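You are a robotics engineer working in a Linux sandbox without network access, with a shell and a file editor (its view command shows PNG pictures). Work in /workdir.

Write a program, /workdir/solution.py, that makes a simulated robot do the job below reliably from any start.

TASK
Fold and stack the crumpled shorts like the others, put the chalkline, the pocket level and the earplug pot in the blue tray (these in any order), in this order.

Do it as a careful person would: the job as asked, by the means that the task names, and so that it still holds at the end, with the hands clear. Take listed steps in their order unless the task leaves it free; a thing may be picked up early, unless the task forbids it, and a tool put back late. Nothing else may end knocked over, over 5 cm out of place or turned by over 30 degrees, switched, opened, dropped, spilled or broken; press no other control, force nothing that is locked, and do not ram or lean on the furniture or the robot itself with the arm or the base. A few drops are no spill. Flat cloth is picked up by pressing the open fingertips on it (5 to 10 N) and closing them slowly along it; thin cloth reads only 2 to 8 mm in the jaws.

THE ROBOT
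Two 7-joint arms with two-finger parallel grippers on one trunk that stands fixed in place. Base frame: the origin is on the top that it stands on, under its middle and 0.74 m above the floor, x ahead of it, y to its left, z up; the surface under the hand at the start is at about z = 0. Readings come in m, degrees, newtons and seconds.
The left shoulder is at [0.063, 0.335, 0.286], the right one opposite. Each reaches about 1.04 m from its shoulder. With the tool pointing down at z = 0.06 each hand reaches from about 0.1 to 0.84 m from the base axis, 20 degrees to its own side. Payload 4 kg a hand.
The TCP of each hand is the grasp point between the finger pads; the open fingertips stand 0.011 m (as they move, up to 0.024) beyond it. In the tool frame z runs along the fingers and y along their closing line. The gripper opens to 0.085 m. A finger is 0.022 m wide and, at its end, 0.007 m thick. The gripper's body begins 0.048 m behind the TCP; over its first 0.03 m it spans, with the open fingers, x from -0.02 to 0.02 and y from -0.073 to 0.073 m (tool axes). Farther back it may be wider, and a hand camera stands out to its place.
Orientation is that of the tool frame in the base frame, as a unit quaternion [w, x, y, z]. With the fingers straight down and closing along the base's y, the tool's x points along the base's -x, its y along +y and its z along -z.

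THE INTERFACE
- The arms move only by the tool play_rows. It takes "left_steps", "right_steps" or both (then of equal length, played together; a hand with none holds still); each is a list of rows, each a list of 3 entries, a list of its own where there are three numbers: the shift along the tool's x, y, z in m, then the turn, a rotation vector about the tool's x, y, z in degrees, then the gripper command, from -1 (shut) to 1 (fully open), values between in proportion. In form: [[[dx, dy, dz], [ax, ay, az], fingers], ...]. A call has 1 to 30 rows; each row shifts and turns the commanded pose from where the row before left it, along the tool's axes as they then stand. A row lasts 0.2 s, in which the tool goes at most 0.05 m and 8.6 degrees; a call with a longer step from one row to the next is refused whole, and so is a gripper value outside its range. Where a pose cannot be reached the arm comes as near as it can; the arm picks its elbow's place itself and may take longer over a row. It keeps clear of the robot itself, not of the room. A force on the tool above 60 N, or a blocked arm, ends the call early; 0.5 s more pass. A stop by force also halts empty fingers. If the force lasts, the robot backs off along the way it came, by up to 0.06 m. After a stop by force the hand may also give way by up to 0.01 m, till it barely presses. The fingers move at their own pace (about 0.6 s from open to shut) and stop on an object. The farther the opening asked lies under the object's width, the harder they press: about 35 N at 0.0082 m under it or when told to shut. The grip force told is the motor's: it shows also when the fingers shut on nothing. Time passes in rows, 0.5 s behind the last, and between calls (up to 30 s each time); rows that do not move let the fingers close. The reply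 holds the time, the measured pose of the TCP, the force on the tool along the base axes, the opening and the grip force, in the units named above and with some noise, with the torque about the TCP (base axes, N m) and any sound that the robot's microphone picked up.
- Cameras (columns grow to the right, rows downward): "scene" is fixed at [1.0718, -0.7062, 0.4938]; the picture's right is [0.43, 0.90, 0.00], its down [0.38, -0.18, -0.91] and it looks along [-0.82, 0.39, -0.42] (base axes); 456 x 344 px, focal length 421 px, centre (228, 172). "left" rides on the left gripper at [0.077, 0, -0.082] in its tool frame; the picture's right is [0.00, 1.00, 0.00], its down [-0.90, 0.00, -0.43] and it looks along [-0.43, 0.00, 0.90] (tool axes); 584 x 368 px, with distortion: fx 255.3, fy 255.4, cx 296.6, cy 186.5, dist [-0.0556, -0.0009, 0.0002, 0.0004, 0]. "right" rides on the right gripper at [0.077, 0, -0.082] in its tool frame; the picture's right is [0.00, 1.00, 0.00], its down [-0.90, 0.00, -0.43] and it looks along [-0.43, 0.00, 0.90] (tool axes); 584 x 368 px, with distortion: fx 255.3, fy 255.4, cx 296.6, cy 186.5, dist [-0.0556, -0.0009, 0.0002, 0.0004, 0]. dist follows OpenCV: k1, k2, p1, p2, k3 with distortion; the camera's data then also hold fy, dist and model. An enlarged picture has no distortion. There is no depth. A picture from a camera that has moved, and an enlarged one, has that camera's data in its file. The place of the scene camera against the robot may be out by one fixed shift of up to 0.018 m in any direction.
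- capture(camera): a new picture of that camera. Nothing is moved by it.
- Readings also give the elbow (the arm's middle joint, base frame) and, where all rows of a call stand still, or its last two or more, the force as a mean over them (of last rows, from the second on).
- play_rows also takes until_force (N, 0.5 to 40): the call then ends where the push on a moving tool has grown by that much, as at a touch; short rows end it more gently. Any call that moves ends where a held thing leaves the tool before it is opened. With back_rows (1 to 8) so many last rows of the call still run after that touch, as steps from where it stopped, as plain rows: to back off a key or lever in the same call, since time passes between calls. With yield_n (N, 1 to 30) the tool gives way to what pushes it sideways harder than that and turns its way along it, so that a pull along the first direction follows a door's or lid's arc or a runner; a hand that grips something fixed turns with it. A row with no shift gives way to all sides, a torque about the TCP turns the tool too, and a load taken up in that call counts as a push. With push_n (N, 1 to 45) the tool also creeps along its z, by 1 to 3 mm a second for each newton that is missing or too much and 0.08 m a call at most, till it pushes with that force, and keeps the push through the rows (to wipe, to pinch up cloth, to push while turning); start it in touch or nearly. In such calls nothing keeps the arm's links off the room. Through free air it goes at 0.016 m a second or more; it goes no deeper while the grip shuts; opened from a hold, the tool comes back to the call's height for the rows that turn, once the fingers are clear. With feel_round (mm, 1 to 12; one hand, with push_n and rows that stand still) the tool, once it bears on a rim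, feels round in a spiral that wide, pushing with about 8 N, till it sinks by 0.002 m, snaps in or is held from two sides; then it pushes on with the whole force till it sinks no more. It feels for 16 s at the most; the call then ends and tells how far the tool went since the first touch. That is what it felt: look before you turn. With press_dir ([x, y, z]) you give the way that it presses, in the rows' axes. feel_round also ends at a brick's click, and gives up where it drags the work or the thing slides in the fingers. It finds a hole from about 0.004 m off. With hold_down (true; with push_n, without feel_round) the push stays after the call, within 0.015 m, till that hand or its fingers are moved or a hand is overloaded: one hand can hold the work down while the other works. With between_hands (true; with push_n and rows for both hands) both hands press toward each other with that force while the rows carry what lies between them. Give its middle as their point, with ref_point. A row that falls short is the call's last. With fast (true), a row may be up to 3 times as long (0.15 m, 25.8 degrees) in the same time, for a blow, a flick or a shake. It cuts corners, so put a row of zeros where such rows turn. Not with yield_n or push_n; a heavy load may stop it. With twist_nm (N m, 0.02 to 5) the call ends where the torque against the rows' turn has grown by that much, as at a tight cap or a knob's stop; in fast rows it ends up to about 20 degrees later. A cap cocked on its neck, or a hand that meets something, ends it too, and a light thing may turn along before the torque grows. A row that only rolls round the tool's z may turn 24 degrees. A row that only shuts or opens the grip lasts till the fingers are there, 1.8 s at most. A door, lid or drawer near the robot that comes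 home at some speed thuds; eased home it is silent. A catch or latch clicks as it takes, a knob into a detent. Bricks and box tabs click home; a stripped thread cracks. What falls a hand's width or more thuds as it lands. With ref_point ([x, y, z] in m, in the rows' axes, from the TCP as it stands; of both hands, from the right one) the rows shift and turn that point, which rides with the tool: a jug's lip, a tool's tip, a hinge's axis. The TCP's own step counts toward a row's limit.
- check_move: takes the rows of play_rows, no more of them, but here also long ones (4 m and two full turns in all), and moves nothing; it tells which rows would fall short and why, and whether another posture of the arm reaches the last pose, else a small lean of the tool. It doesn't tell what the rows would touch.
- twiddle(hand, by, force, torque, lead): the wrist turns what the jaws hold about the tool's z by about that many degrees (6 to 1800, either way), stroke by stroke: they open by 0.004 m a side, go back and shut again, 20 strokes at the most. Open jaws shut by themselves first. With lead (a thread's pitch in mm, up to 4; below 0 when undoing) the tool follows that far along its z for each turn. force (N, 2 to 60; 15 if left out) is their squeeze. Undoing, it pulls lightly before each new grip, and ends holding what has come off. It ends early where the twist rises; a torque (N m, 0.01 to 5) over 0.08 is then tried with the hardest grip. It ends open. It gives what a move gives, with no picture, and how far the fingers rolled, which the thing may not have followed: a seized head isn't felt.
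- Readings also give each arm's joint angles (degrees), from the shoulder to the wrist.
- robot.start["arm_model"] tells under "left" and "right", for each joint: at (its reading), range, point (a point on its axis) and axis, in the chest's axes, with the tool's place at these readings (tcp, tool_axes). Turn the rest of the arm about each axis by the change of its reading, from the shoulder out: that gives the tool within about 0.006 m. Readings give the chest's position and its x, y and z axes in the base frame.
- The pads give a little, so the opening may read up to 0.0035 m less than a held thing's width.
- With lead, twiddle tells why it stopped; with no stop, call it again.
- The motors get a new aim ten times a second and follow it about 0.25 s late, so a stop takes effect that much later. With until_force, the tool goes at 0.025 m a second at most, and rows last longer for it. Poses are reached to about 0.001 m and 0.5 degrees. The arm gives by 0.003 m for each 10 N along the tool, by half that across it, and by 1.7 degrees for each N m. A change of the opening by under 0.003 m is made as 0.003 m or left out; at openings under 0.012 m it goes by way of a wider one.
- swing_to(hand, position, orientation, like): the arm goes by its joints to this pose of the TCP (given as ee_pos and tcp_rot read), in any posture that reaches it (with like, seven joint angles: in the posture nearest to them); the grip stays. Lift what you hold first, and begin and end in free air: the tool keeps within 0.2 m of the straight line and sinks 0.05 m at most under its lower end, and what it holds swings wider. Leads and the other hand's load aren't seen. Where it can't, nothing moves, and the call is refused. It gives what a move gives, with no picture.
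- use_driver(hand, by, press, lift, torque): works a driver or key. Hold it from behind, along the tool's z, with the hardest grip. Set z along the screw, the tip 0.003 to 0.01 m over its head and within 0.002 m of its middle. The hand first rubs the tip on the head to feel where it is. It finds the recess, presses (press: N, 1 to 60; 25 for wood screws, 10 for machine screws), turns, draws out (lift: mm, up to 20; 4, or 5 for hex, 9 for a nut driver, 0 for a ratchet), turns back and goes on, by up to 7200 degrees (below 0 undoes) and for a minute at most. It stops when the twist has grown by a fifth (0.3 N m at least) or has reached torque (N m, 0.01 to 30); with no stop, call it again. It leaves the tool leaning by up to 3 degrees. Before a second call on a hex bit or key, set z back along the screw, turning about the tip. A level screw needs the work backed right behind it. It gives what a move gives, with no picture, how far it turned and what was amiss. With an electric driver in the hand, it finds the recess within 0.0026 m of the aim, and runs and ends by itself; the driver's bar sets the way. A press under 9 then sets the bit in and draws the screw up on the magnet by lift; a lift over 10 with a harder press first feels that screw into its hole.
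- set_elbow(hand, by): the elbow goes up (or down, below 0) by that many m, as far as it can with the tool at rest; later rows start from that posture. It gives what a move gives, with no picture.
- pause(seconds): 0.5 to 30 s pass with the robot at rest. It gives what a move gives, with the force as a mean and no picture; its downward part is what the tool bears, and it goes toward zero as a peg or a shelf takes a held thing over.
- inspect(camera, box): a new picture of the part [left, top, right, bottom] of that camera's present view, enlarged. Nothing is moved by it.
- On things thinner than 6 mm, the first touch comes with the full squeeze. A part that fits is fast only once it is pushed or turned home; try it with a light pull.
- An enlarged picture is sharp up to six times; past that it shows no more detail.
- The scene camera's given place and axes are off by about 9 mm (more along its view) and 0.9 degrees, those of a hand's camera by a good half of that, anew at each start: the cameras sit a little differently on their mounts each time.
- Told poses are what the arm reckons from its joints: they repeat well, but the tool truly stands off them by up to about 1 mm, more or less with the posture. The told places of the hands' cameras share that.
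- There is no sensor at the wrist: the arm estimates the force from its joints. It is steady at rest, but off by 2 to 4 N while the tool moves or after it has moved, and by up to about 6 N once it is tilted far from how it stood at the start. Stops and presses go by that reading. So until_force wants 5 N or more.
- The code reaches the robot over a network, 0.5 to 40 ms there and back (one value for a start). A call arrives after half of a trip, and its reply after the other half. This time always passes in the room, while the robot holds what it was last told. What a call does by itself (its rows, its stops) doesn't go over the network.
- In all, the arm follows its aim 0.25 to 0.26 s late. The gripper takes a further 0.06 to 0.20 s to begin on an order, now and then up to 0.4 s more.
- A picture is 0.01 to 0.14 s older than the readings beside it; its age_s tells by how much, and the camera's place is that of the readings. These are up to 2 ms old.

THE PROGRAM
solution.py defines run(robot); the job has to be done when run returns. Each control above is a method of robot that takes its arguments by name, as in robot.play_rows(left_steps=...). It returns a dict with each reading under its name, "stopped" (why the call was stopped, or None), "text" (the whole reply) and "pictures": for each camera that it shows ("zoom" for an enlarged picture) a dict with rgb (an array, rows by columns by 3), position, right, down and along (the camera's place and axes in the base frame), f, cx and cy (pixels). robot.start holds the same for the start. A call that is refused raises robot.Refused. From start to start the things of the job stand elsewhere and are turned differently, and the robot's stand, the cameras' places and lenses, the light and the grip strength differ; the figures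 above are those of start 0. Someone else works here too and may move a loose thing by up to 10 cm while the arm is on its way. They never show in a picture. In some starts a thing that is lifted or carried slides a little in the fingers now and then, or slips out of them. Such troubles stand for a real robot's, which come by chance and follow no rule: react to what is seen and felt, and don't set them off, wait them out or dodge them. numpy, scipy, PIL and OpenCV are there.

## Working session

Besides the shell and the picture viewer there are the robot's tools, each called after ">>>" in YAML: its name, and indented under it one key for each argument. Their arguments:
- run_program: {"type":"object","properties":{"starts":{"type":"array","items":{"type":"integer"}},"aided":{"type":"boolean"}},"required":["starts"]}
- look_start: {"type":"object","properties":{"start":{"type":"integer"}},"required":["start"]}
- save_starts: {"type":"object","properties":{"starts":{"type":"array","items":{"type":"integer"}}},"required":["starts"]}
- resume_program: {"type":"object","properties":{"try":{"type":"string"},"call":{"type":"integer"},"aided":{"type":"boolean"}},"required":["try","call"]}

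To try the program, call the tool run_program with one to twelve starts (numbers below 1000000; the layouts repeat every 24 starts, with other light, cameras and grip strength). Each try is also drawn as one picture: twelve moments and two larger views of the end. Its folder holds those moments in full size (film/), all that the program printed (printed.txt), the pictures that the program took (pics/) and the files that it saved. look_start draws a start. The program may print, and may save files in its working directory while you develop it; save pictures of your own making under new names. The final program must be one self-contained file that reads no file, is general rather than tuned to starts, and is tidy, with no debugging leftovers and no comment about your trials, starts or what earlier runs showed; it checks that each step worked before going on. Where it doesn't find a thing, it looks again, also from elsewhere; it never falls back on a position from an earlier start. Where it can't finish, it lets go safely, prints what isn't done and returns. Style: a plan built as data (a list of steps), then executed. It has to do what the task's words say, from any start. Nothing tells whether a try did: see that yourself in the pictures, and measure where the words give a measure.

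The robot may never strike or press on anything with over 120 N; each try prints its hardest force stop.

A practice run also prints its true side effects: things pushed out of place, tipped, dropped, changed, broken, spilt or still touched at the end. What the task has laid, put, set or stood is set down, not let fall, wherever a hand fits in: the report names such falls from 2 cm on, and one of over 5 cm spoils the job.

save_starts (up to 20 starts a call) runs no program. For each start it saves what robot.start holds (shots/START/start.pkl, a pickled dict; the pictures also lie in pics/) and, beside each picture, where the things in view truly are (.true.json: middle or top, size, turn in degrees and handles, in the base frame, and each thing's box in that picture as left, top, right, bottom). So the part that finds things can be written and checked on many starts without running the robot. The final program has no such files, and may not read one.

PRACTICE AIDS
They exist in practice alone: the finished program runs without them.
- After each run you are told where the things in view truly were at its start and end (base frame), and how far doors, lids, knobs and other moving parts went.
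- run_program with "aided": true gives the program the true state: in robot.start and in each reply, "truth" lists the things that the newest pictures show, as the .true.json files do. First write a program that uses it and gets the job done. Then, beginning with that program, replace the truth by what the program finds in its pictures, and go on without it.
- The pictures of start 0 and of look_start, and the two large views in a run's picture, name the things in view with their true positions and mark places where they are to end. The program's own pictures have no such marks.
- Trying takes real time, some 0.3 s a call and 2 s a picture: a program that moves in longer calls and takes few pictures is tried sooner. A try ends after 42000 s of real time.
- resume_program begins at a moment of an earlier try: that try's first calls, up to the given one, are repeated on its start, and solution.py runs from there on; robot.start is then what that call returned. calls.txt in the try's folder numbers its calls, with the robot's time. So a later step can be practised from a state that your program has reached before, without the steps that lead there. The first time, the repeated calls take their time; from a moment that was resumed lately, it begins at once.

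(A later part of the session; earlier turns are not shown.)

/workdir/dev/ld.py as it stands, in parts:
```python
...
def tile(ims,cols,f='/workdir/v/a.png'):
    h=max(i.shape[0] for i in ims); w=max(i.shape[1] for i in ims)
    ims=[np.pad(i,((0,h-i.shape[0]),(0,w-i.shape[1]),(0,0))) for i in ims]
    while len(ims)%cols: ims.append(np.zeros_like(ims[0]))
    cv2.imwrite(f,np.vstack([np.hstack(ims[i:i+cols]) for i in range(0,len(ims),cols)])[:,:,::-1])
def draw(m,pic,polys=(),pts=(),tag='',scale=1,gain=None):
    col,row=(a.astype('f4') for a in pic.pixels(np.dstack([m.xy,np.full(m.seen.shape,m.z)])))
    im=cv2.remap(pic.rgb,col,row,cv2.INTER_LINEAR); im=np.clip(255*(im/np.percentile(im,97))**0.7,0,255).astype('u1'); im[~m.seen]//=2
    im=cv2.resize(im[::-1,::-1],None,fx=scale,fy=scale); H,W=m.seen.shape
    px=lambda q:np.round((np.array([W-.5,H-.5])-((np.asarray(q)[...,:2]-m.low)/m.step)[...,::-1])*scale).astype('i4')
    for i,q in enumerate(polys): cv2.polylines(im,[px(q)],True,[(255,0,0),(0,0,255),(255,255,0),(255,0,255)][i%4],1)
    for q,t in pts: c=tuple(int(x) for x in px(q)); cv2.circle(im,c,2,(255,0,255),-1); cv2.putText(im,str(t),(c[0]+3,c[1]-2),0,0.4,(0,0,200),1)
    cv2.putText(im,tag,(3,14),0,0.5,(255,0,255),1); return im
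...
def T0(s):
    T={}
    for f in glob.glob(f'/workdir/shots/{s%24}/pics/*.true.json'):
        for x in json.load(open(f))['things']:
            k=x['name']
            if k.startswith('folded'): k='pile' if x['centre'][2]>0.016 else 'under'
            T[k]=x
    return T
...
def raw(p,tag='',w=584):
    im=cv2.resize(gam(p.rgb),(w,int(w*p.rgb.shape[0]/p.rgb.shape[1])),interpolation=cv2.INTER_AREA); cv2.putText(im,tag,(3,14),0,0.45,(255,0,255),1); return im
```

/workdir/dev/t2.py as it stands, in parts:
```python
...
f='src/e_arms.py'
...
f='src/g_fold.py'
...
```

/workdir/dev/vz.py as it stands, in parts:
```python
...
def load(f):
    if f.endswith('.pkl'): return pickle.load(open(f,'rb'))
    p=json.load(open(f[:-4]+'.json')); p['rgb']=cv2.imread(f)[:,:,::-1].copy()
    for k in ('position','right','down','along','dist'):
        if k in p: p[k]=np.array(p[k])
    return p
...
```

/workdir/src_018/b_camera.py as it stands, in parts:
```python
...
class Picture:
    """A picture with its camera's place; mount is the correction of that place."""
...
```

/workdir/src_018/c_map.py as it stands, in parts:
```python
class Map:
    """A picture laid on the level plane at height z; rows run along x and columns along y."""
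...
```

>>> run_program:
  starts: [48,49,50,51,52,53,54,55,56,57,58,59]
  aided: false

```text
start 48: the program ran to its end; ended at 417 s after 176 calls; force stops 0; side effects: none; picture: runs/018_start48/film.png
truly, at the start (base frame, m): green work shorts middle [0.526, -0.709, 0.033], its own corners (two of the hem, then the upper outer ends) [[0.579, -0.704, 0.001], [0.544, -0.591, 0.001], [0.436, -0.606, 0.003], [0.447, -0.757, 0.003]], the middle of its top edge [0.49, -0.638, 0.001], 18% lying open; chalkline middle [0.224, -0.023, 0.023], turned -97.0 degrees; blue tray top [0.23, 0.195, 0.013], turned 0.0 degrees; pocket level middle [0.129, -0.033, 0.019], turned 173.0 degrees; earplug pot middle [0.106, 0.038, 0.025], turned 72.0 degrees; folded green shorts middle [0.494, 0.144, 0.024], turned 91.0 degrees; folded green shorts middle [0.513, 0.158, 0.008], turned 89.0 degrees; pocket job board middle [0.23, 0.11, 0.005], turned 0.0 degrees; blue tray middle [0.23, 0.195, 0.029], turned 0.0 degrees
truly, at the end (base frame, m): green work shorts middle [0.518, 0.113, 0.043], its own corners (two of the hem, then the upper outer ends) [[0.443, 0.274, 0.042], [0.455, 0.255, 0.033], [0.374, 0.153, 0.059], [0.375, 0.162, 0.049]], the middle of its top edge [0.381, -0.01, 0.038], 30% lying open; chalkline middle [0.191, 0.211, 0.027], turned -90.0 degrees; blue tray top [0.23, 0.195, 0.013], turned 0.0 degrees; pocket level middle [0.257, 0.161, 0.023], turned 180.0 degrees; earplug pot middle [0.276, 0.222, 0.033], turned 72.0 degrees

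start 49: the program ran to its end; ended at 410 s after 176 calls; force stops 0; side effects: none; picture: runs/018_start49/film.png
truly, at the start (base frame, m): green work shorts middle [0.576, -0.66, 0.033], its own corners (two of the hem, then the upper outer ends) [[0.624, -0.681, 0.001], [0.649, -0.566, 0.001], [0.548, -0.525, 0.003], [0.484, -0.663, 0.003]], the middle of its top edge [0.58, -0.58, 0.001], 18% lying open; chalkline middle [0.164, 0.099, 0.023], turned 167.0 degrees; blue tray top [0.269, 0.237, 0.013], turned 1.0 degrees; pocket level middle [0.277, 0.002, 0.019], turned 71.0 degrees; earplug pot middle [0.201, -0.002, 0.029], turned -107.0 degrees; folded green shorts middle [0.544, 0.194, 0.024], turned 91.0 degrees; folded green shorts middle [0.563, 0.208, 0.008], turned 89.0 degrees
truly, at the end (base frame, m): green work shorts middle [0.564, 0.168, 0.042], its own corners (two of the hem, then the upper outer ends) [[0.467, 0.326, 0.041], [0.488, 0.3, 0.034], [0.435, 0.222, 0.058], [0.431, 0.207, 0.042]], the middle of its top edge [0.431, 0.051, 0.044], 29% lying open; chalkline middle [0.229, 0.259, 0.027], turned 90.0 degrees; blue tray top [0.269, 0.237, 0.013], turned 1.0 degrees; pocket level middle [0.32, 0.253, 0.023], turned 90.0 degrees; earplug pot middle [0.273, 0.191, 0.033], turned -106.0 degrees; blue tray middle [0.269, 0.237, 0.029], turned 1.0 degrees

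start 50: the program ran to its end; ended at 449 s after 192 calls; force stops 0; side effects: none; picture: runs/018_start50/film.png
truly, at the start (base frame, m): green work shorts middle [0.557, -0.561, 0.033], its own corners (two of the hem, then the upper outer ends) [[0.608, -0.552, 0.001], [0.564, -0.442, 0.001], [0.458, -0.466, 0.003], [0.482, -0.615, 0.003]], the middle of its top edge [0.515, -0.493, 0.001], 18% lying open; chalkline middle [0.211, 0.199, 0.023], turned 2.0 degrees; blue tray top [0.265, 0.331, 0.013], turned -4.0 degrees; pocket level middle [0.254, 0.082, 0.019], turned 32.0 degrees; earplug pot middle [0.163, 0.108, 0.029], turned 93.0 degrees; folded green shorts middle [0.544, 0.293, 0.024], turned 91.0 degrees; folded green shorts middle [0.563, 0.308, 0.008], turned 89.0 degrees; pocket job board middle [0.259, 0.246, 0.005], turned -4.0 degrees; blue tray middle [0.265, 0.331, 0.029], turned -4.0 degrees
truly, at the end (base frame, m): green work shorts middle [0.559, 0.258, 0.042], its own corners (two of the hem, then the upper outer ends) [[0.462, 0.408, 0.038], [0.498, 0.384, 0.033], [0.422, 0.306, 0.054], [0.411, 0.313, 0.047]], the middle of its top edge [0.423, 0.138, 0.044], 30% lying open; chalkline middle [0.222, 0.329, 0.027], turned 86.0 degrees; blue tray top [0.265, 0.331, 0.013], turned -4.0 degrees; pocket level middle [0.301, 0.31, 0.023], turned -4.0 degrees; earplug pot middle [0.298, 0.364, 0.033], turned 89.0 degrees; blue tray middle [0.265, 0.331, 0.029], turned -4.0 degrees; folded green shorts middle [0.544, 0.293, 0.024], turned 91.0 degrees; folded green shorts middle [0.563, 0.308, 0.008], turned 89.0 degrees; pocket job board middle [0.259, 0.246, 0.005], turned -4.0 degrees

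start 51: the program ran to its end; ended at 404 s after 174 calls; force stops 0; side effects: none; picture: runs/018_start51/film.png
truly, at the start (base frame, m): green work shorts middle [0.568, -0.731, 0.033], its own corners (two of the hem, then the upper outer ends) [[0.62, -0.728, 0.001], [0.589, -0.613, 0.001], [0.481, -0.624, 0.003], [0.487, -0.776, 0.003]], the middle of its top edge [0.534, -0.658, 0.001], 18% lying open; chalkline middle [0.169, 0.01, 0.023], turned 25.0 degrees; blue tray top [0.272, 0.138, 0.013], turned -1.0 degrees; pocket level middle [0.216, -0.11, 0.019], turned 117.0 degrees; earplug pot middle [0.336, -0.033, 0.029], turned -1.0 degrees; folded green shorts middle [0.544, 0.1, 0.024], turned 90.0 degrees; folded green shorts middle [0.564, 0.113, 0.008], turned 87.0 degrees; pocket job board middle [0.27, 0.053, 0.005], turned -1.0 degrees; blue tray middle [0.272, 0.138, 0.029], turned -1.0 degrees
truly, at the end (base frame, m): green work shorts middle [0.555, 0.074, 0.043], its own corners (two of the hem, then the upper outer ends) [[0.485, 0.244, 0.036], [0.498, 0.216, 0.033], [0.421, 0.129, 0.056], [0.415, 0.129, 0.048]], the middle of its top edge [0.408, -0.041, 0.044], 30% lying open; chalkline middle [0.231, 0.161, 0.027], turned 89.0 degrees; blue tray top [0.272, 0.138, 0.013], turned -1.0 degrees; pocket level middle [0.306, 0.106, 0.023], turned -180.0 degrees; earplug pot middle [0.309, 0.169, 0.033], turned 0.0 degrees

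start 52: the program ran to its end; ended at 422 s after 176 calls; force stops 0; side effects: none; picture: runs/018_start52/film.png
truly, at the start (base frame, m): green work shorts middle [0.566, -0.799, 0.033], its own corners (two of the hem, then the upper outer ends) [[0.617, -0.787, 0.001], [0.568, -0.68, 0.001], [0.463, -0.709, 0.003], [0.494, -0.857, 0.003]], the middle of its top edge [0.521, -0.733, 0.001], 18% lying open; chalkline middle [0.232, -0.094, 0.023], turned 8.0 degrees; blue tray top [0.272, 0.042, 0.013], turned 2.0 degrees; pocket level middle [0.254, -0.212, 0.019], turned -82.0 degrees; earplug pot middle [0.318, -0.1, 0.029], turned 151.0 degrees; folded green shorts middle [0.544, -0.007, 0.024], turned 91.0 degrees; folded green shorts middle [0.563, 0.008, 0.008], turned 89.0 degrees; blue tray middle [0.272, 0.042, 0.029], turned 2.0 degrees; pocket job board middle [0.274, -0.043, 0.005], turned 2.0 degrees
truly, at the end (base frame, m): green work shorts middle [0.549, -0.029, 0.042], its own corners (two of the hem, then the upper outer ends) [[0.488, 0.151, 0.033], [0.495, 0.121, 0.033], [0.414, 0.016, 0.068], [0.401, 0.03, 0.047]], the middle of its top edge [0.401, -0.14, 0.036], 30% lying open; chalkline middle [0.314, 0.022, 0.027], turned 92.0 degrees; blue tray top [0.272, 0.042, 0.013], turned 2.0 degrees; pocket level middle [0.238, 0.072, 0.023], turned 2.0 degrees; earplug pot middle [0.235, 0.007, 0.033], turned 153.0 degrees

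start 53: the program ran to its end; ended at 380 s after 174 calls; force stops 0; side effects: none; picture: runs/018_start53/film.png
truly, at the start (base frame, m): green work shorts middle [0.576, -0.529, 0.033], its own corners (two of the hem, then the upper outer ends) [[0.629, -0.53, 0.001], [0.606, -0.414, 0.001], [0.497, -0.417, 0.003], [0.492, -0.568, 0.003]], the middle of its top edge [0.548, -0.454, 0.001], 18% lying open; chalkline middle [0.236, 0.243, 0.023], turned -22.0 degrees; blue tray top [0.269, 0.374, 0.013], turned -5.0 degrees; pocket level middle [0.177, 0.138, 0.019], turned -171.0 degrees; earplug pot middle [0.323, 0.199, 0.029], turned -5.0 degrees; folded green shorts middle [0.544, 0.294, 0.024], turned 91.0 degrees; folded green shorts middle [0.563, 0.308, 0.008], turned 89.0 degrees; pocket job board middle [0.262, 0.289, 0.005], turned -5.0 degrees; blue tray middle [0.269, 0.374, 0.029], turned -5.0 degrees
truly, at the end (base frame, m): green work shorts middle [0.557, 0.264, 0.042], its own corners (two of the hem, then the upper outer ends) [[0.476, 0.414, 0.034], [0.498, 0.409, 0.033], [0.406, 0.309, 0.056], [0.408, 0.312, 0.044]], the middle of its top edge [0.414, 0.14, 0.044], 30% lying open; chalkline middle [0.227, 0.384, 0.027], turned -94.0 degrees; blue tray top [0.269, 0.374, 0.013], turned -5.0 degrees; pocket level middle [0.301, 0.337, 0.023], turned 176.0 degrees; earplug pot middle [0.302, 0.398, 0.033], turned -9.0 degrees; blue tray middle [0.269, 0.374, 0.029], turned -5.0 degrees; folded green shorts middle [0.544, 0.294, 0.024], turned 91.0 degrees; folded green shorts middle [0.563, 0.308, 0.008], turned 89.0 degrees; pocket job board middle [0.262, 0.289, 0.005], turned -5.0 degrees

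start 54: the program ran to its end; ended at 404 s after 176 calls; force stops 0; side effects: none; picture: runs/018_start54/film.png
truly, at the start (base frame, m): green work shorts middle [0.561, -0.472, 0.033], its own corners (two of the hem, then the upper outer ends) [[0.613, -0.47, 0.001], [0.583, -0.355, 0.001], [0.474, -0.365, 0.003], [0.48, -0.517, 0.003]], the middle of its top edge [0.528, -0.4, 0.001], 18% lying open; chalkline middle [0.236, 0.21, 0.023], turned 6.0 degrees; blue tray top [0.28, 0.345, 0.013], turned 0.0 degrees; pocket level middle [0.179, 0.133, 0.019], turned -158.0 degrees; earplug pot middle [0.327, 0.192, 0.029], turned 77.0 degrees; folded green shorts middle [0.544, 0.294, 0.024], turned 91.0 degrees; folded green shorts middle [0.563, 0.308, 0.008], turned 89.0 degrees; pocket job board middle [0.28, 0.26, 0.005], turned 0.0 degrees; blue tray middle [0.28, 0.345, 0.029], turned 0.0 degrees
truly, at the end (base frame, m): green work shorts middle [0.558, 0.264, 0.042], its own corners (two of the hem, then the upper outer ends) [[0.476, 0.424, 0.034], [0.492, 0.406, 0.033], [0.416, 0.319, 0.053], [0.418, 0.316, 0.044]], the middle of its top edge [0.412, 0.151, 0.043], 30% lying open; chalkline middle [0.237, 0.33, 0.027], turned 91.0 degrees; blue tray top [0.28, 0.345, 0.013], turned 0.0 degrees; pocket level middle [0.315, 0.313, 0.023], turned -180.0 degrees; earplug pot middle [0.298, 0.373, 0.033], turned 80.0 degrees; blue tray middle [0.28, 0.345, 0.029], turned 0.0 degrees; folded green shorts middle [0.544, 0.294, 0.024], turned 91.0 degrees; folded green shorts middle [0.563, 0.308, 0.008], turned 89.0 degrees; pocket job board middle [0.28, 0.26, 0.005], turned 0.0 degrees

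start 55: the program ran to its end; ended at 389 s after 172 calls; force stops 0; side effects: none; picture: runs/018_start55/film.png
truly, at the start (base frame, m): green work shorts middle [0.499, -0.502, 0.033], its own corners (two of the hem, then the upper outer ends) [[0.549, -0.519, 0.001], [0.563, -0.402, 0.001], [0.459, -0.371, 0.003], [0.407, -0.514, 0.003]], the middle of its top edge [0.495, -0.422, 0.001], 18% lying open; chalkline middle [0.193, 0.239, 0.023], turned -97.0 degrees; blue tray top [0.26, 0.388, 0.013], turned -3.0 degrees; pocket level middle [0.218, 0.136, 0.019], turned -141.0 degrees; earplug pot middle [0.32, 0.215, 0.029], turned -3.0 degrees; folded green shorts middle [0.548, 0.335, 0.024], turned 91.0 degrees; folded green shorts middle [0.567, 0.35, 0.008], turned 88.0 degrees; pocket job board middle [0.256, 0.303, 0.005], turned -3.0 degrees; blue tray middle [0.26, 0.388, 0.029], turned -3.0 degrees
truly, at the end (base frame, m): green work shorts middle [0.555, 0.309, 0.043], its own corners (two of the hem, then the upper outer ends) [[0.46, 0.458, 0.027], [0.492, 0.434, 0.033], [0.419, 0.365, 0.057], [0.414, 0.366, 0.035]], the middle of its top edge [0.42, 0.197, 0.045], 29% lying open; chalkline middle [0.221, 0.39, 0.027], turned -93.0 degrees; blue tray top [0.26, 0.388, 0.013], turned -3.0 degrees; pocket level middle [0.296, 0.355, 0.023], turned 178.0 degrees; earplug pot middle [0.296, 0.413, 0.033], turned -4.0 degrees; blue tray middle [0.26, 0.388, 0.029], turned -3.0 degrees; folded green shorts middle [0.563, 0.335, 0.024], turned 90.0 degrees; folded green shorts middle [0.575, 0.35, 0.008], turned 89.0 degrees; pocket job board middle [0.256, 0.303, 0.005], turned -3.0 degrees

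start 56: the program ran to its end; ended at 405 s after 176 calls; force stops 0; side effects: none; picture: runs/018_start56/film.png
truly, at the start (base frame, m): green work shorts middle [0.561, -0.752, 0.033], its own corners (two of the hem, then the upper outer ends) [[0.61, -0.773, 0.001], [0.633, -0.656, 0.001], [0.531, -0.618, 0.003], [0.469, -0.757, 0.003]], the middle of its top edge [0.564, -0.672, 0.001], 18% lying open; chalkline middle [0.184, -0.009, 0.023], turned -29.0 degrees; blue tray top [0.224, 0.145, 0.013], turned 10.0 degrees; pocket level middle [0.289, -0.098, 0.019], turned 137.0 degrees; earplug pot middle [0.32, -0.011, 0.029], turned 10.0 degrees; folded green shorts middle [0.54, 0.101, 0.024], turned 90.0 degrees; folded green shorts middle [0.559, 0.115, 0.008], turned 88.0 degrees; pocket job board middle [0.239, 0.061, 0.005], turned 10.0 degrees
truly, at the end (base frame, m): green work shorts middle [0.553, 0.074, 0.043], its own corners (two of the hem, then the upper outer ends) [[0.49, 0.232, 0.034], [0.513, 0.212, 0.035], [0.416, 0.119, 0.08], [0.402, 0.118, 0.045]], the middle of its top edge [0.405, -0.041, 0.052], 30% lying open; chalkline middle [0.271, 0.131, 0.027], turned -79.0 degrees; blue tray top [0.224, 0.145, 0.013], turned 10.0 degrees; pocket level middle [0.186, 0.168, 0.023], turned -169.0 degrees; earplug pot middle [0.195, 0.109, 0.033], turned 21.0 degrees

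start 57: the program ran to its end; ended at 476 s after 208 calls; force stops 0; side effects: none; picture: runs/018_start57/film.png
truly, at the start (base frame, m): green work shorts middle [0.496, -0.781, 0.033], its own corners (two of the hem, then the upper outer ends) [[0.547, -0.795, 0.001], [0.555, -0.677, 0.001], [0.45, -0.651, 0.003], [0.405, -0.796, 0.003]], the middle of its top edge [0.489, -0.701, 0.001], 18% lying open; chalkline middle [0.199, -0.014, 0.023], turned 14.0 degrees; pocket level middle [0.196, -0.097, 0.019], turned 18.0 degrees; earplug pot middle [0.315, -0.033, 0.029], turned 8.0 degrees; folded green shorts middle [0.544, 0.093, 0.024], turned 91.0 degrees; folded green shorts middle [0.563, 0.108, 0.008], turned 89.0 degrees; pocket job board middle [0.236, 0.042, 0.005], turned 8.0 degrees; blue tray middle [0.225, 0.126, 0.029], turned 8.0 degrees
truly, at the end (base frame, m): green work shorts middle [0.566, 0.063, 0.043], its own corners (two of the hem, then the upper outer ends) [[0.486, 0.225, 0.037], [0.519, 0.201, 0.033], [0.419, 0.086, 0.062], [0.415, 0.111, 0.047]], the middle of its top edge [0.43, -0.066, 0.045], 30% lying open; chalkline middle [0.271, 0.112, 0.027], turned 98.0 degrees; blue tray top [0.225, 0.126, 0.013], turned 8.0 degrees; pocket level middle [0.19, 0.153, 0.023], turned 8.0 degrees; earplug pot middle [0.199, 0.087, 0.033], turned 19.0 degrees

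start 58: the program ran to its end; ended at 407 s after 176 calls; force stops 0; side effects: none; picture: runs/018_start58/film.png
truly, at the start (base frame, m): green work shorts middle [0.491, -0.586, 0.033], its own corners (two of the hem, then the upper outer ends) [[0.543, -0.598, 0.001], [0.543, -0.479, 0.001], [0.436, -0.461, 0.003], [0.402, -0.608, 0.003]], the middle of its top edge [0.478, -0.508, 0.001], 18% lying open; chalkline middle [0.219, 0.193, 0.023], turned 9.0 degrees; blue tray top [0.256, 0.33, 0.013], turned 3.0 degrees; pocket level middle [0.214, 0.086, 0.019], turned 64.0 degrees; earplug pot middle [0.333, 0.163, 0.029], turned 3.0 degrees; folded green shorts middle [0.542, 0.288, 0.024], turned 91.0 degrees; folded green shorts middle [0.561, 0.303, 0.008], turned 88.0 degrees; pocket job board middle [0.26, 0.245, 0.005], turned 3.0 degrees; blue tray middle [0.256, 0.33, 0.029], turned 3.0 degrees
truly, at the end (base frame, m): green work shorts middle [0.558, 0.266, 0.043], its own corners (two of the hem, then the upper outer ends) [[0.476, 0.434, 0.033], [0.499, 0.415, 0.033], [0.417, 0.305, 0.055], [0.416, 0.312, 0.04]], the middle of its top edge [0.418, 0.141, 0.045], 30% lying open; chalkline middle [0.215, 0.313, 0.027], turned 94.0 degrees; blue tray top [0.256, 0.33, 0.013], turned 3.0 degrees; pocket level middle [0.294, 0.314, 0.023], turned 3.0 degrees; earplug pot middle [0.297, 0.364, 0.033], turned 7.0 degrees; blue tray middle [0.256, 0.33, 0.029], turned 3.0 degrees; folded green shorts middle [0.542, 0.288, 0.024], turned 91.0 degrees; folded green shorts middle [0.561, 0.303, 0.008], turned 88.0 degrees

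start 59: the program ran to its end; ended at 423 s after 176 calls; force stops 0; side effects: none; picture: runs/018_start59/film.png
truly, at the start (base frame, m): green work shorts middle [0.581, -0.848, 0.033], its own corners (two of the hem, then the upper outer ends) [[0.63, -0.866, 0.001], [0.647, -0.749, 0.001], [0.543, -0.716, 0.003], [0.489, -0.858, 0.003]], the middle of its top edge [0.579, -0.769, 0.001], 18% lying open; chalkline middle [0.236, -0.09, 0.023], turned 6.0 degrees; blue tray top [0.28, 0.045, 0.013], turned 0.0 degrees; pocket level middle [0.201, -0.208, 0.019], turned 112.0 degrees; earplug pot middle [0.319, -0.12, 0.029], turned -178.0 degrees; folded green shorts middle [0.544, -0.007, 0.024], turned 91.0 degrees; folded green shorts middle [0.563, 0.008, 0.008], turned 89.0 degrees; pocket job board middle [0.28, -0.04, 0.005], turned 0.0 degrees; blue tray middle [0.28, 0.045, 0.029], turned 0.0 degrees
truly, at the end (base frame, m): green work shorts middle [0.559, -0.036, 0.043], its own corners (two of the hem, then the upper outer ends) [[0.483, 0.127, 0.036], [0.503, 0.101, 0.033], [0.413, 0.006, 0.057], [0.411, 0.018, 0.048]], the middle of its top edge [0.414, -0.155, 0.043], 30% lying open; chalkline middle [0.326, 0.023, 0.027], turned 90.0 degrees; blue tray top [0.28, 0.045, 0.013], turned 0.0 degrees; pocket level middle [0.262, 0.075, 0.023], turned -180.0 degrees; earplug pot middle [0.249, 0.013, 0.033], turned -178.0 degrees
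```

```bash
cd /workdir; ls runs/018_start50 runs/018_start50/film; ls runs/018_start50/pics | grep png | tr '\n' ' '; echo; cat runs/018_start50/pics/$(ls runs/018_start50/pics | grep json | sed -n 30p) | cut -c1-600; cat runs/018_start*/printed.txt | head
```

```text
runs/018_start50:
calls.txt
film
film.png
pics
printed.txt
solution.py

runs/018_start50/film:
00_0s.png
01_31s.png
02_65s.png
03_84s.png
04_114s.png
05_138s.png
06_173s.png
07_211s.png
08_268s.png
09_321s.png
10_399s.png
11_449s.png
000_left.png 000_right.png 000_scene.png 003_left.png 005_left.png 008_left.png 011_left.png 013_left.png 018_right.png 020_right.png 023_right.png 026_right.png 028_right.png 032_left.png 035_left.png 039_right.png 040_zoom.png 042_right.png 045_right.png 048_right.png 061_right.png 062_zoom.png 068_left.png 069_right.png 090_right.png 092_right.png 105_left.png 109_right.png 125_left.png 126_zoom.png 128_left.png 130_left.png 135_right.png 146_left.png 148_left.png 153_right.png 172_left.png 174_left.png 176_left.png 181_right.png 199_left.png 201_left.png 204_left.png 208_right.png 226_left.png 228_left.png 
{"position": [0.5512, 0.2474, 0.4494], "right": [0.0033, -1.0, -0.0027], "down": [-0.9847, -0.0037, 0.174], "along": [-0.174, 0.0021, -0.9847], "f": 482.4, "cx": 348.0, "cy": 275.1, "age_s": 0.107}
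```

```bash
cd /workdir; cat > dev/end.py <<'E'
"""end.py RUN starts : last zoom (the stack) of final-build runs -> v/a.png; last tray view -> v/b.png"""
exec(open('dev/ld.py').read())
run=int(sys.argv[1]); ims=[]; trays=[]
def L(f):
    d=json.load(open(f[:-3]+'json')); d['rgb']=cv2.imread(f)[:,:,::-1]; return Picture(d)
for s in map(int,sys.argv[2:]):
    fs=sorted(f for f in glob.glob(f'runs/{run:03d}_start{s}/pics/*.png')); z=[i for i,f in enumerate(fs) if 'zoom' in f][-1]
    p=L(fs[z-1]); c=np.array(T0(s)['pile']['centre'][:2])
    m=Map(p,0.045,c-[0.18,0.2],c+[0.19,0.2],0.001)
    box=c+np.array([[-.137,-.155],[.136,-.155],[.136,.135],[-.137,.135]])
    ims.append(draw(m,p,[box],[],f'{s}',1.0)); trays.append(raw(L(fs[-1]),str(s),390))
tile(ims,4); tile(trays,4,'/workdir/v/b.png')
E
python3 dev/end.py 18 48 49 50 51 52 53 54 55 56 57 58 59
```

```text
(no output)
```

View /workdir/v/a.png

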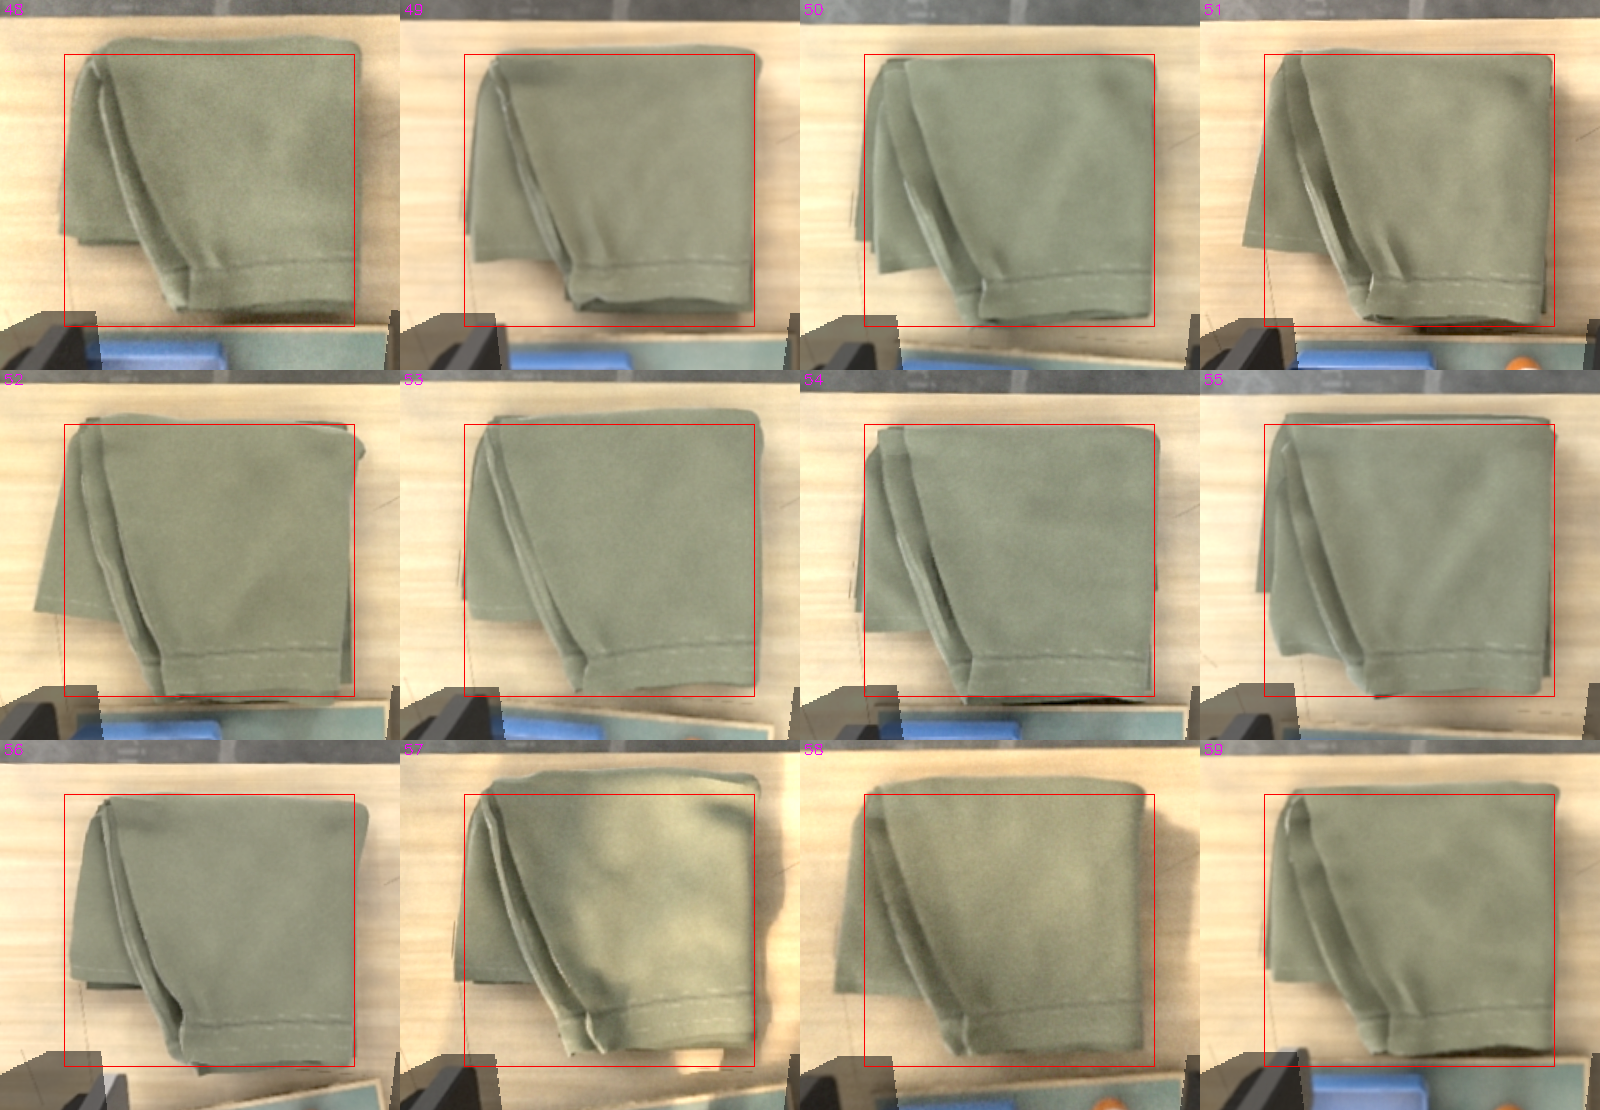

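View /workdir/v/b.png

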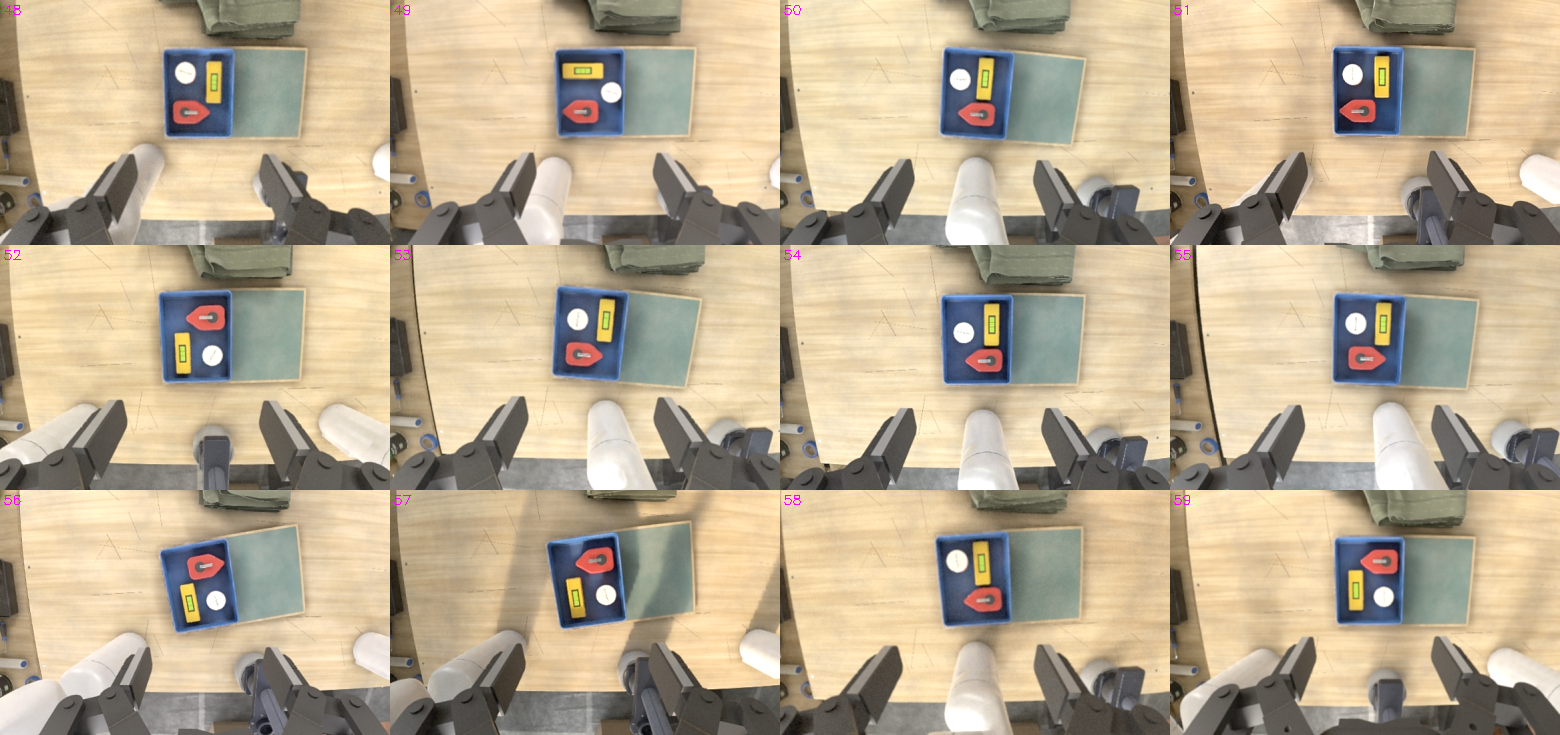

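```bash
cd /workdir && cat src/*.py | diff - solution.py && echo same && ls runs | tail -15 && for s in 50 57; do echo == $s; wc -l runs/018_start$s/calls.txt; tail -90 runs/018_start$s/calls.txt | cut -c1-200; done
```

```text
same
017_start5
017_start7
017_start9
018_start48
018_start49
018_start50
018_start51
018_start52
018_start53
018_start54
018_start55
018_start56
018_start57
018_start58
018_start59
== 50
192 runs/018_start50/calls.txt
103 261.7 s capture
104 268.3 s swing_to
105 274.5 s swing_to
106 275.4 s play_rows
107 275.5 s capture
108 276.6 s play_rows
109 277.4 s play_rows
110 279.5 s play_rows
111 280.9 s play_rows
112 282.2 s play_rows
113 283.4 s play_rows
114 284.3 s play_rows
115 290.1 s swing_to
116 293.0 s swing_to
117 293.0 s capture
118 297.7 s swing_to
119 297.8 s capture
120 304.0 s swing_to
121 310.0 s swing_to
122 311.1 s play_rows
123 311.1 s capture
124 312.3 s play_rows
125 313.0 s play_rows
126 316.3 s play_rows
127 317.0 s play_rows
128 318.4 s play_rows
129 319.5 s play_rows
130 321.0 s play_rows
131 323.8 s play_rows
132 324.7 s play_rows
133 328.3 s play_rows
134 329.4 s play_rows
135 330.8 s play_rows
136 331.9 s play_rows
137 333.3 s play_rows
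138 338.8 s swing_to
139 341.7 s swing_to
140 341.7 s capture
141 342.6 s swing_to
142 342.6 s capture
143 347.5 s swing_to
144 347.5 s capture
145 353.8 s swing_to
146 358.8 s swing_to
147 359.7 s play_rows
148 359.8 s capture
149 361.1 s play_rows
150 361.9 s play_rows
151 365.2 s play_rows
152 365.9 s play_rows
153 367.8 s play_rows
154 368.9 s play_rows
155 370.5 s play_rows
156 372.8 s play_rows
157 373.7 s play_rows
158 377.4 s play_rows
159 378.7 s play_rows
160 380.1 s play_rows
161 381.4 s play_rows
162 382.7 s play_rows
163 389.1 s swing_to
164 392.0 s swing_to
165 392.0 s capture
166 392.9 s swing_to
167 392.9 s capture
168 399.0 s swing_to
169 399.0 s capture
170 406.6 s swing_to
171 413.5 s swing_to
172 414.4 s play_rows
173 414.5 s capture
174 416.0 s play_rows
175 416.8 s play_rows
176 419.9 s play_rows
177 420.7 s play_rows
178 421.8 s play_rows
179 423.4 s play_rows
180 426.1 s play_rows
181 427.2 s play_rows
182 430.8 s play_rows
183 432.1 s play_rows
184 433.5 s play_rows
185 434.6 s play_rows
186 436.0 s play_rows
187 442.1 s swing_to
188 445.0 s swing_to
189 445.0 s capture
190 445.9 s swing_to
191 445.9 s capture
192 448.9 s swing_to
== 57
208 runs/018_start57/calls.txt
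119 307.9 s capture
120 309.5 s swing_to
121 309.5 s capture
122 311.3 s swing_to
123 311.3 s capture
124 314.2 s swing_to
125 315.1 s play_rows
126 315.1 s capture
127 316.2 s play_rows
128 317.0 s play_rows
129 320.0 s play_rows
130 320.7 s play_rows
131 322.5 s play_rows
132 323.4 s play_rows
133 324.9 s play_rows
134 327.6 s play_rows
135 328.6 s play_rows
136 332.1 s play_rows
137 333.2 s play_rows
138 334.5 s play_rows
139 335.6 s play_rows
140 336.9 s play_rows
141 340.7 s swing_to
142 340.7 s capture
143 341.5 s swing_to
144 341.6 s capture
145 347.7 s swing_to
146 354.5 s swing_to
147 354.5 s capture
148 366.6 s swing_to
149 367.6 s play_rows
150 367.6 s capture
151 368.9 s play_rows
152 369.6 s play_rows
153 372.5 s play_rows
154 373.2 s play_rows
155 374.5 s play_rows
156 375.5 s play_rows
157 377.0 s play_rows
158 380.0 s play_rows
159 381.0 s play_rows
160 384.4 s play_rows
161 385.5 s play_rows
162 386.9 s play_rows
163 388.1 s play_rows
164 390.1 s play_rows
165 394.7 s swing_to
166 400.8 s swing_to
167 400.8 s capture
168 401.6 s swing_to
169 401.6 s capture
170 403.6 s swing_to
171 403.7 s capture
172 410.0 s swing_to
173 410.9 s play_rows
174 410.9 s capture
175 412.3 s play_rows
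176 413.0 s play_rows
177 414.5 s play_rows
178 415.8 s play_rows
179 417.3 s play_rows
180 418.4 s play_rows
181 419.3 s play_rows
182 425.4 s swing_to
183 425.4 s capture
184 427.3 s swing_to
185 427.3 s capture
186 433.8 s swing_to
187 437.8 s swing_to
188 438.9 s play_rows
189 438.9 s capture
190 440.2 s play_rows
191 441.0 s play_rows
192 444.0 s play_rows
193 444.7 s play_rows
194 445.8 s play_rows
195 447.3 s play_rows
196 449.0 s play_rows
197 450.0 s play_rows
198 453.7 s play_rows
199 454.8 s play_rows
200 456.1 s play_rows
201 457.6 s play_rows
202 458.9 s play_rows
203 463.4 s swing_to
204 469.4 s swing_to
205 469.4 s capture
206 470.3 s swing_to
207 470.3 s capture
208 476.4 s swing_to
```

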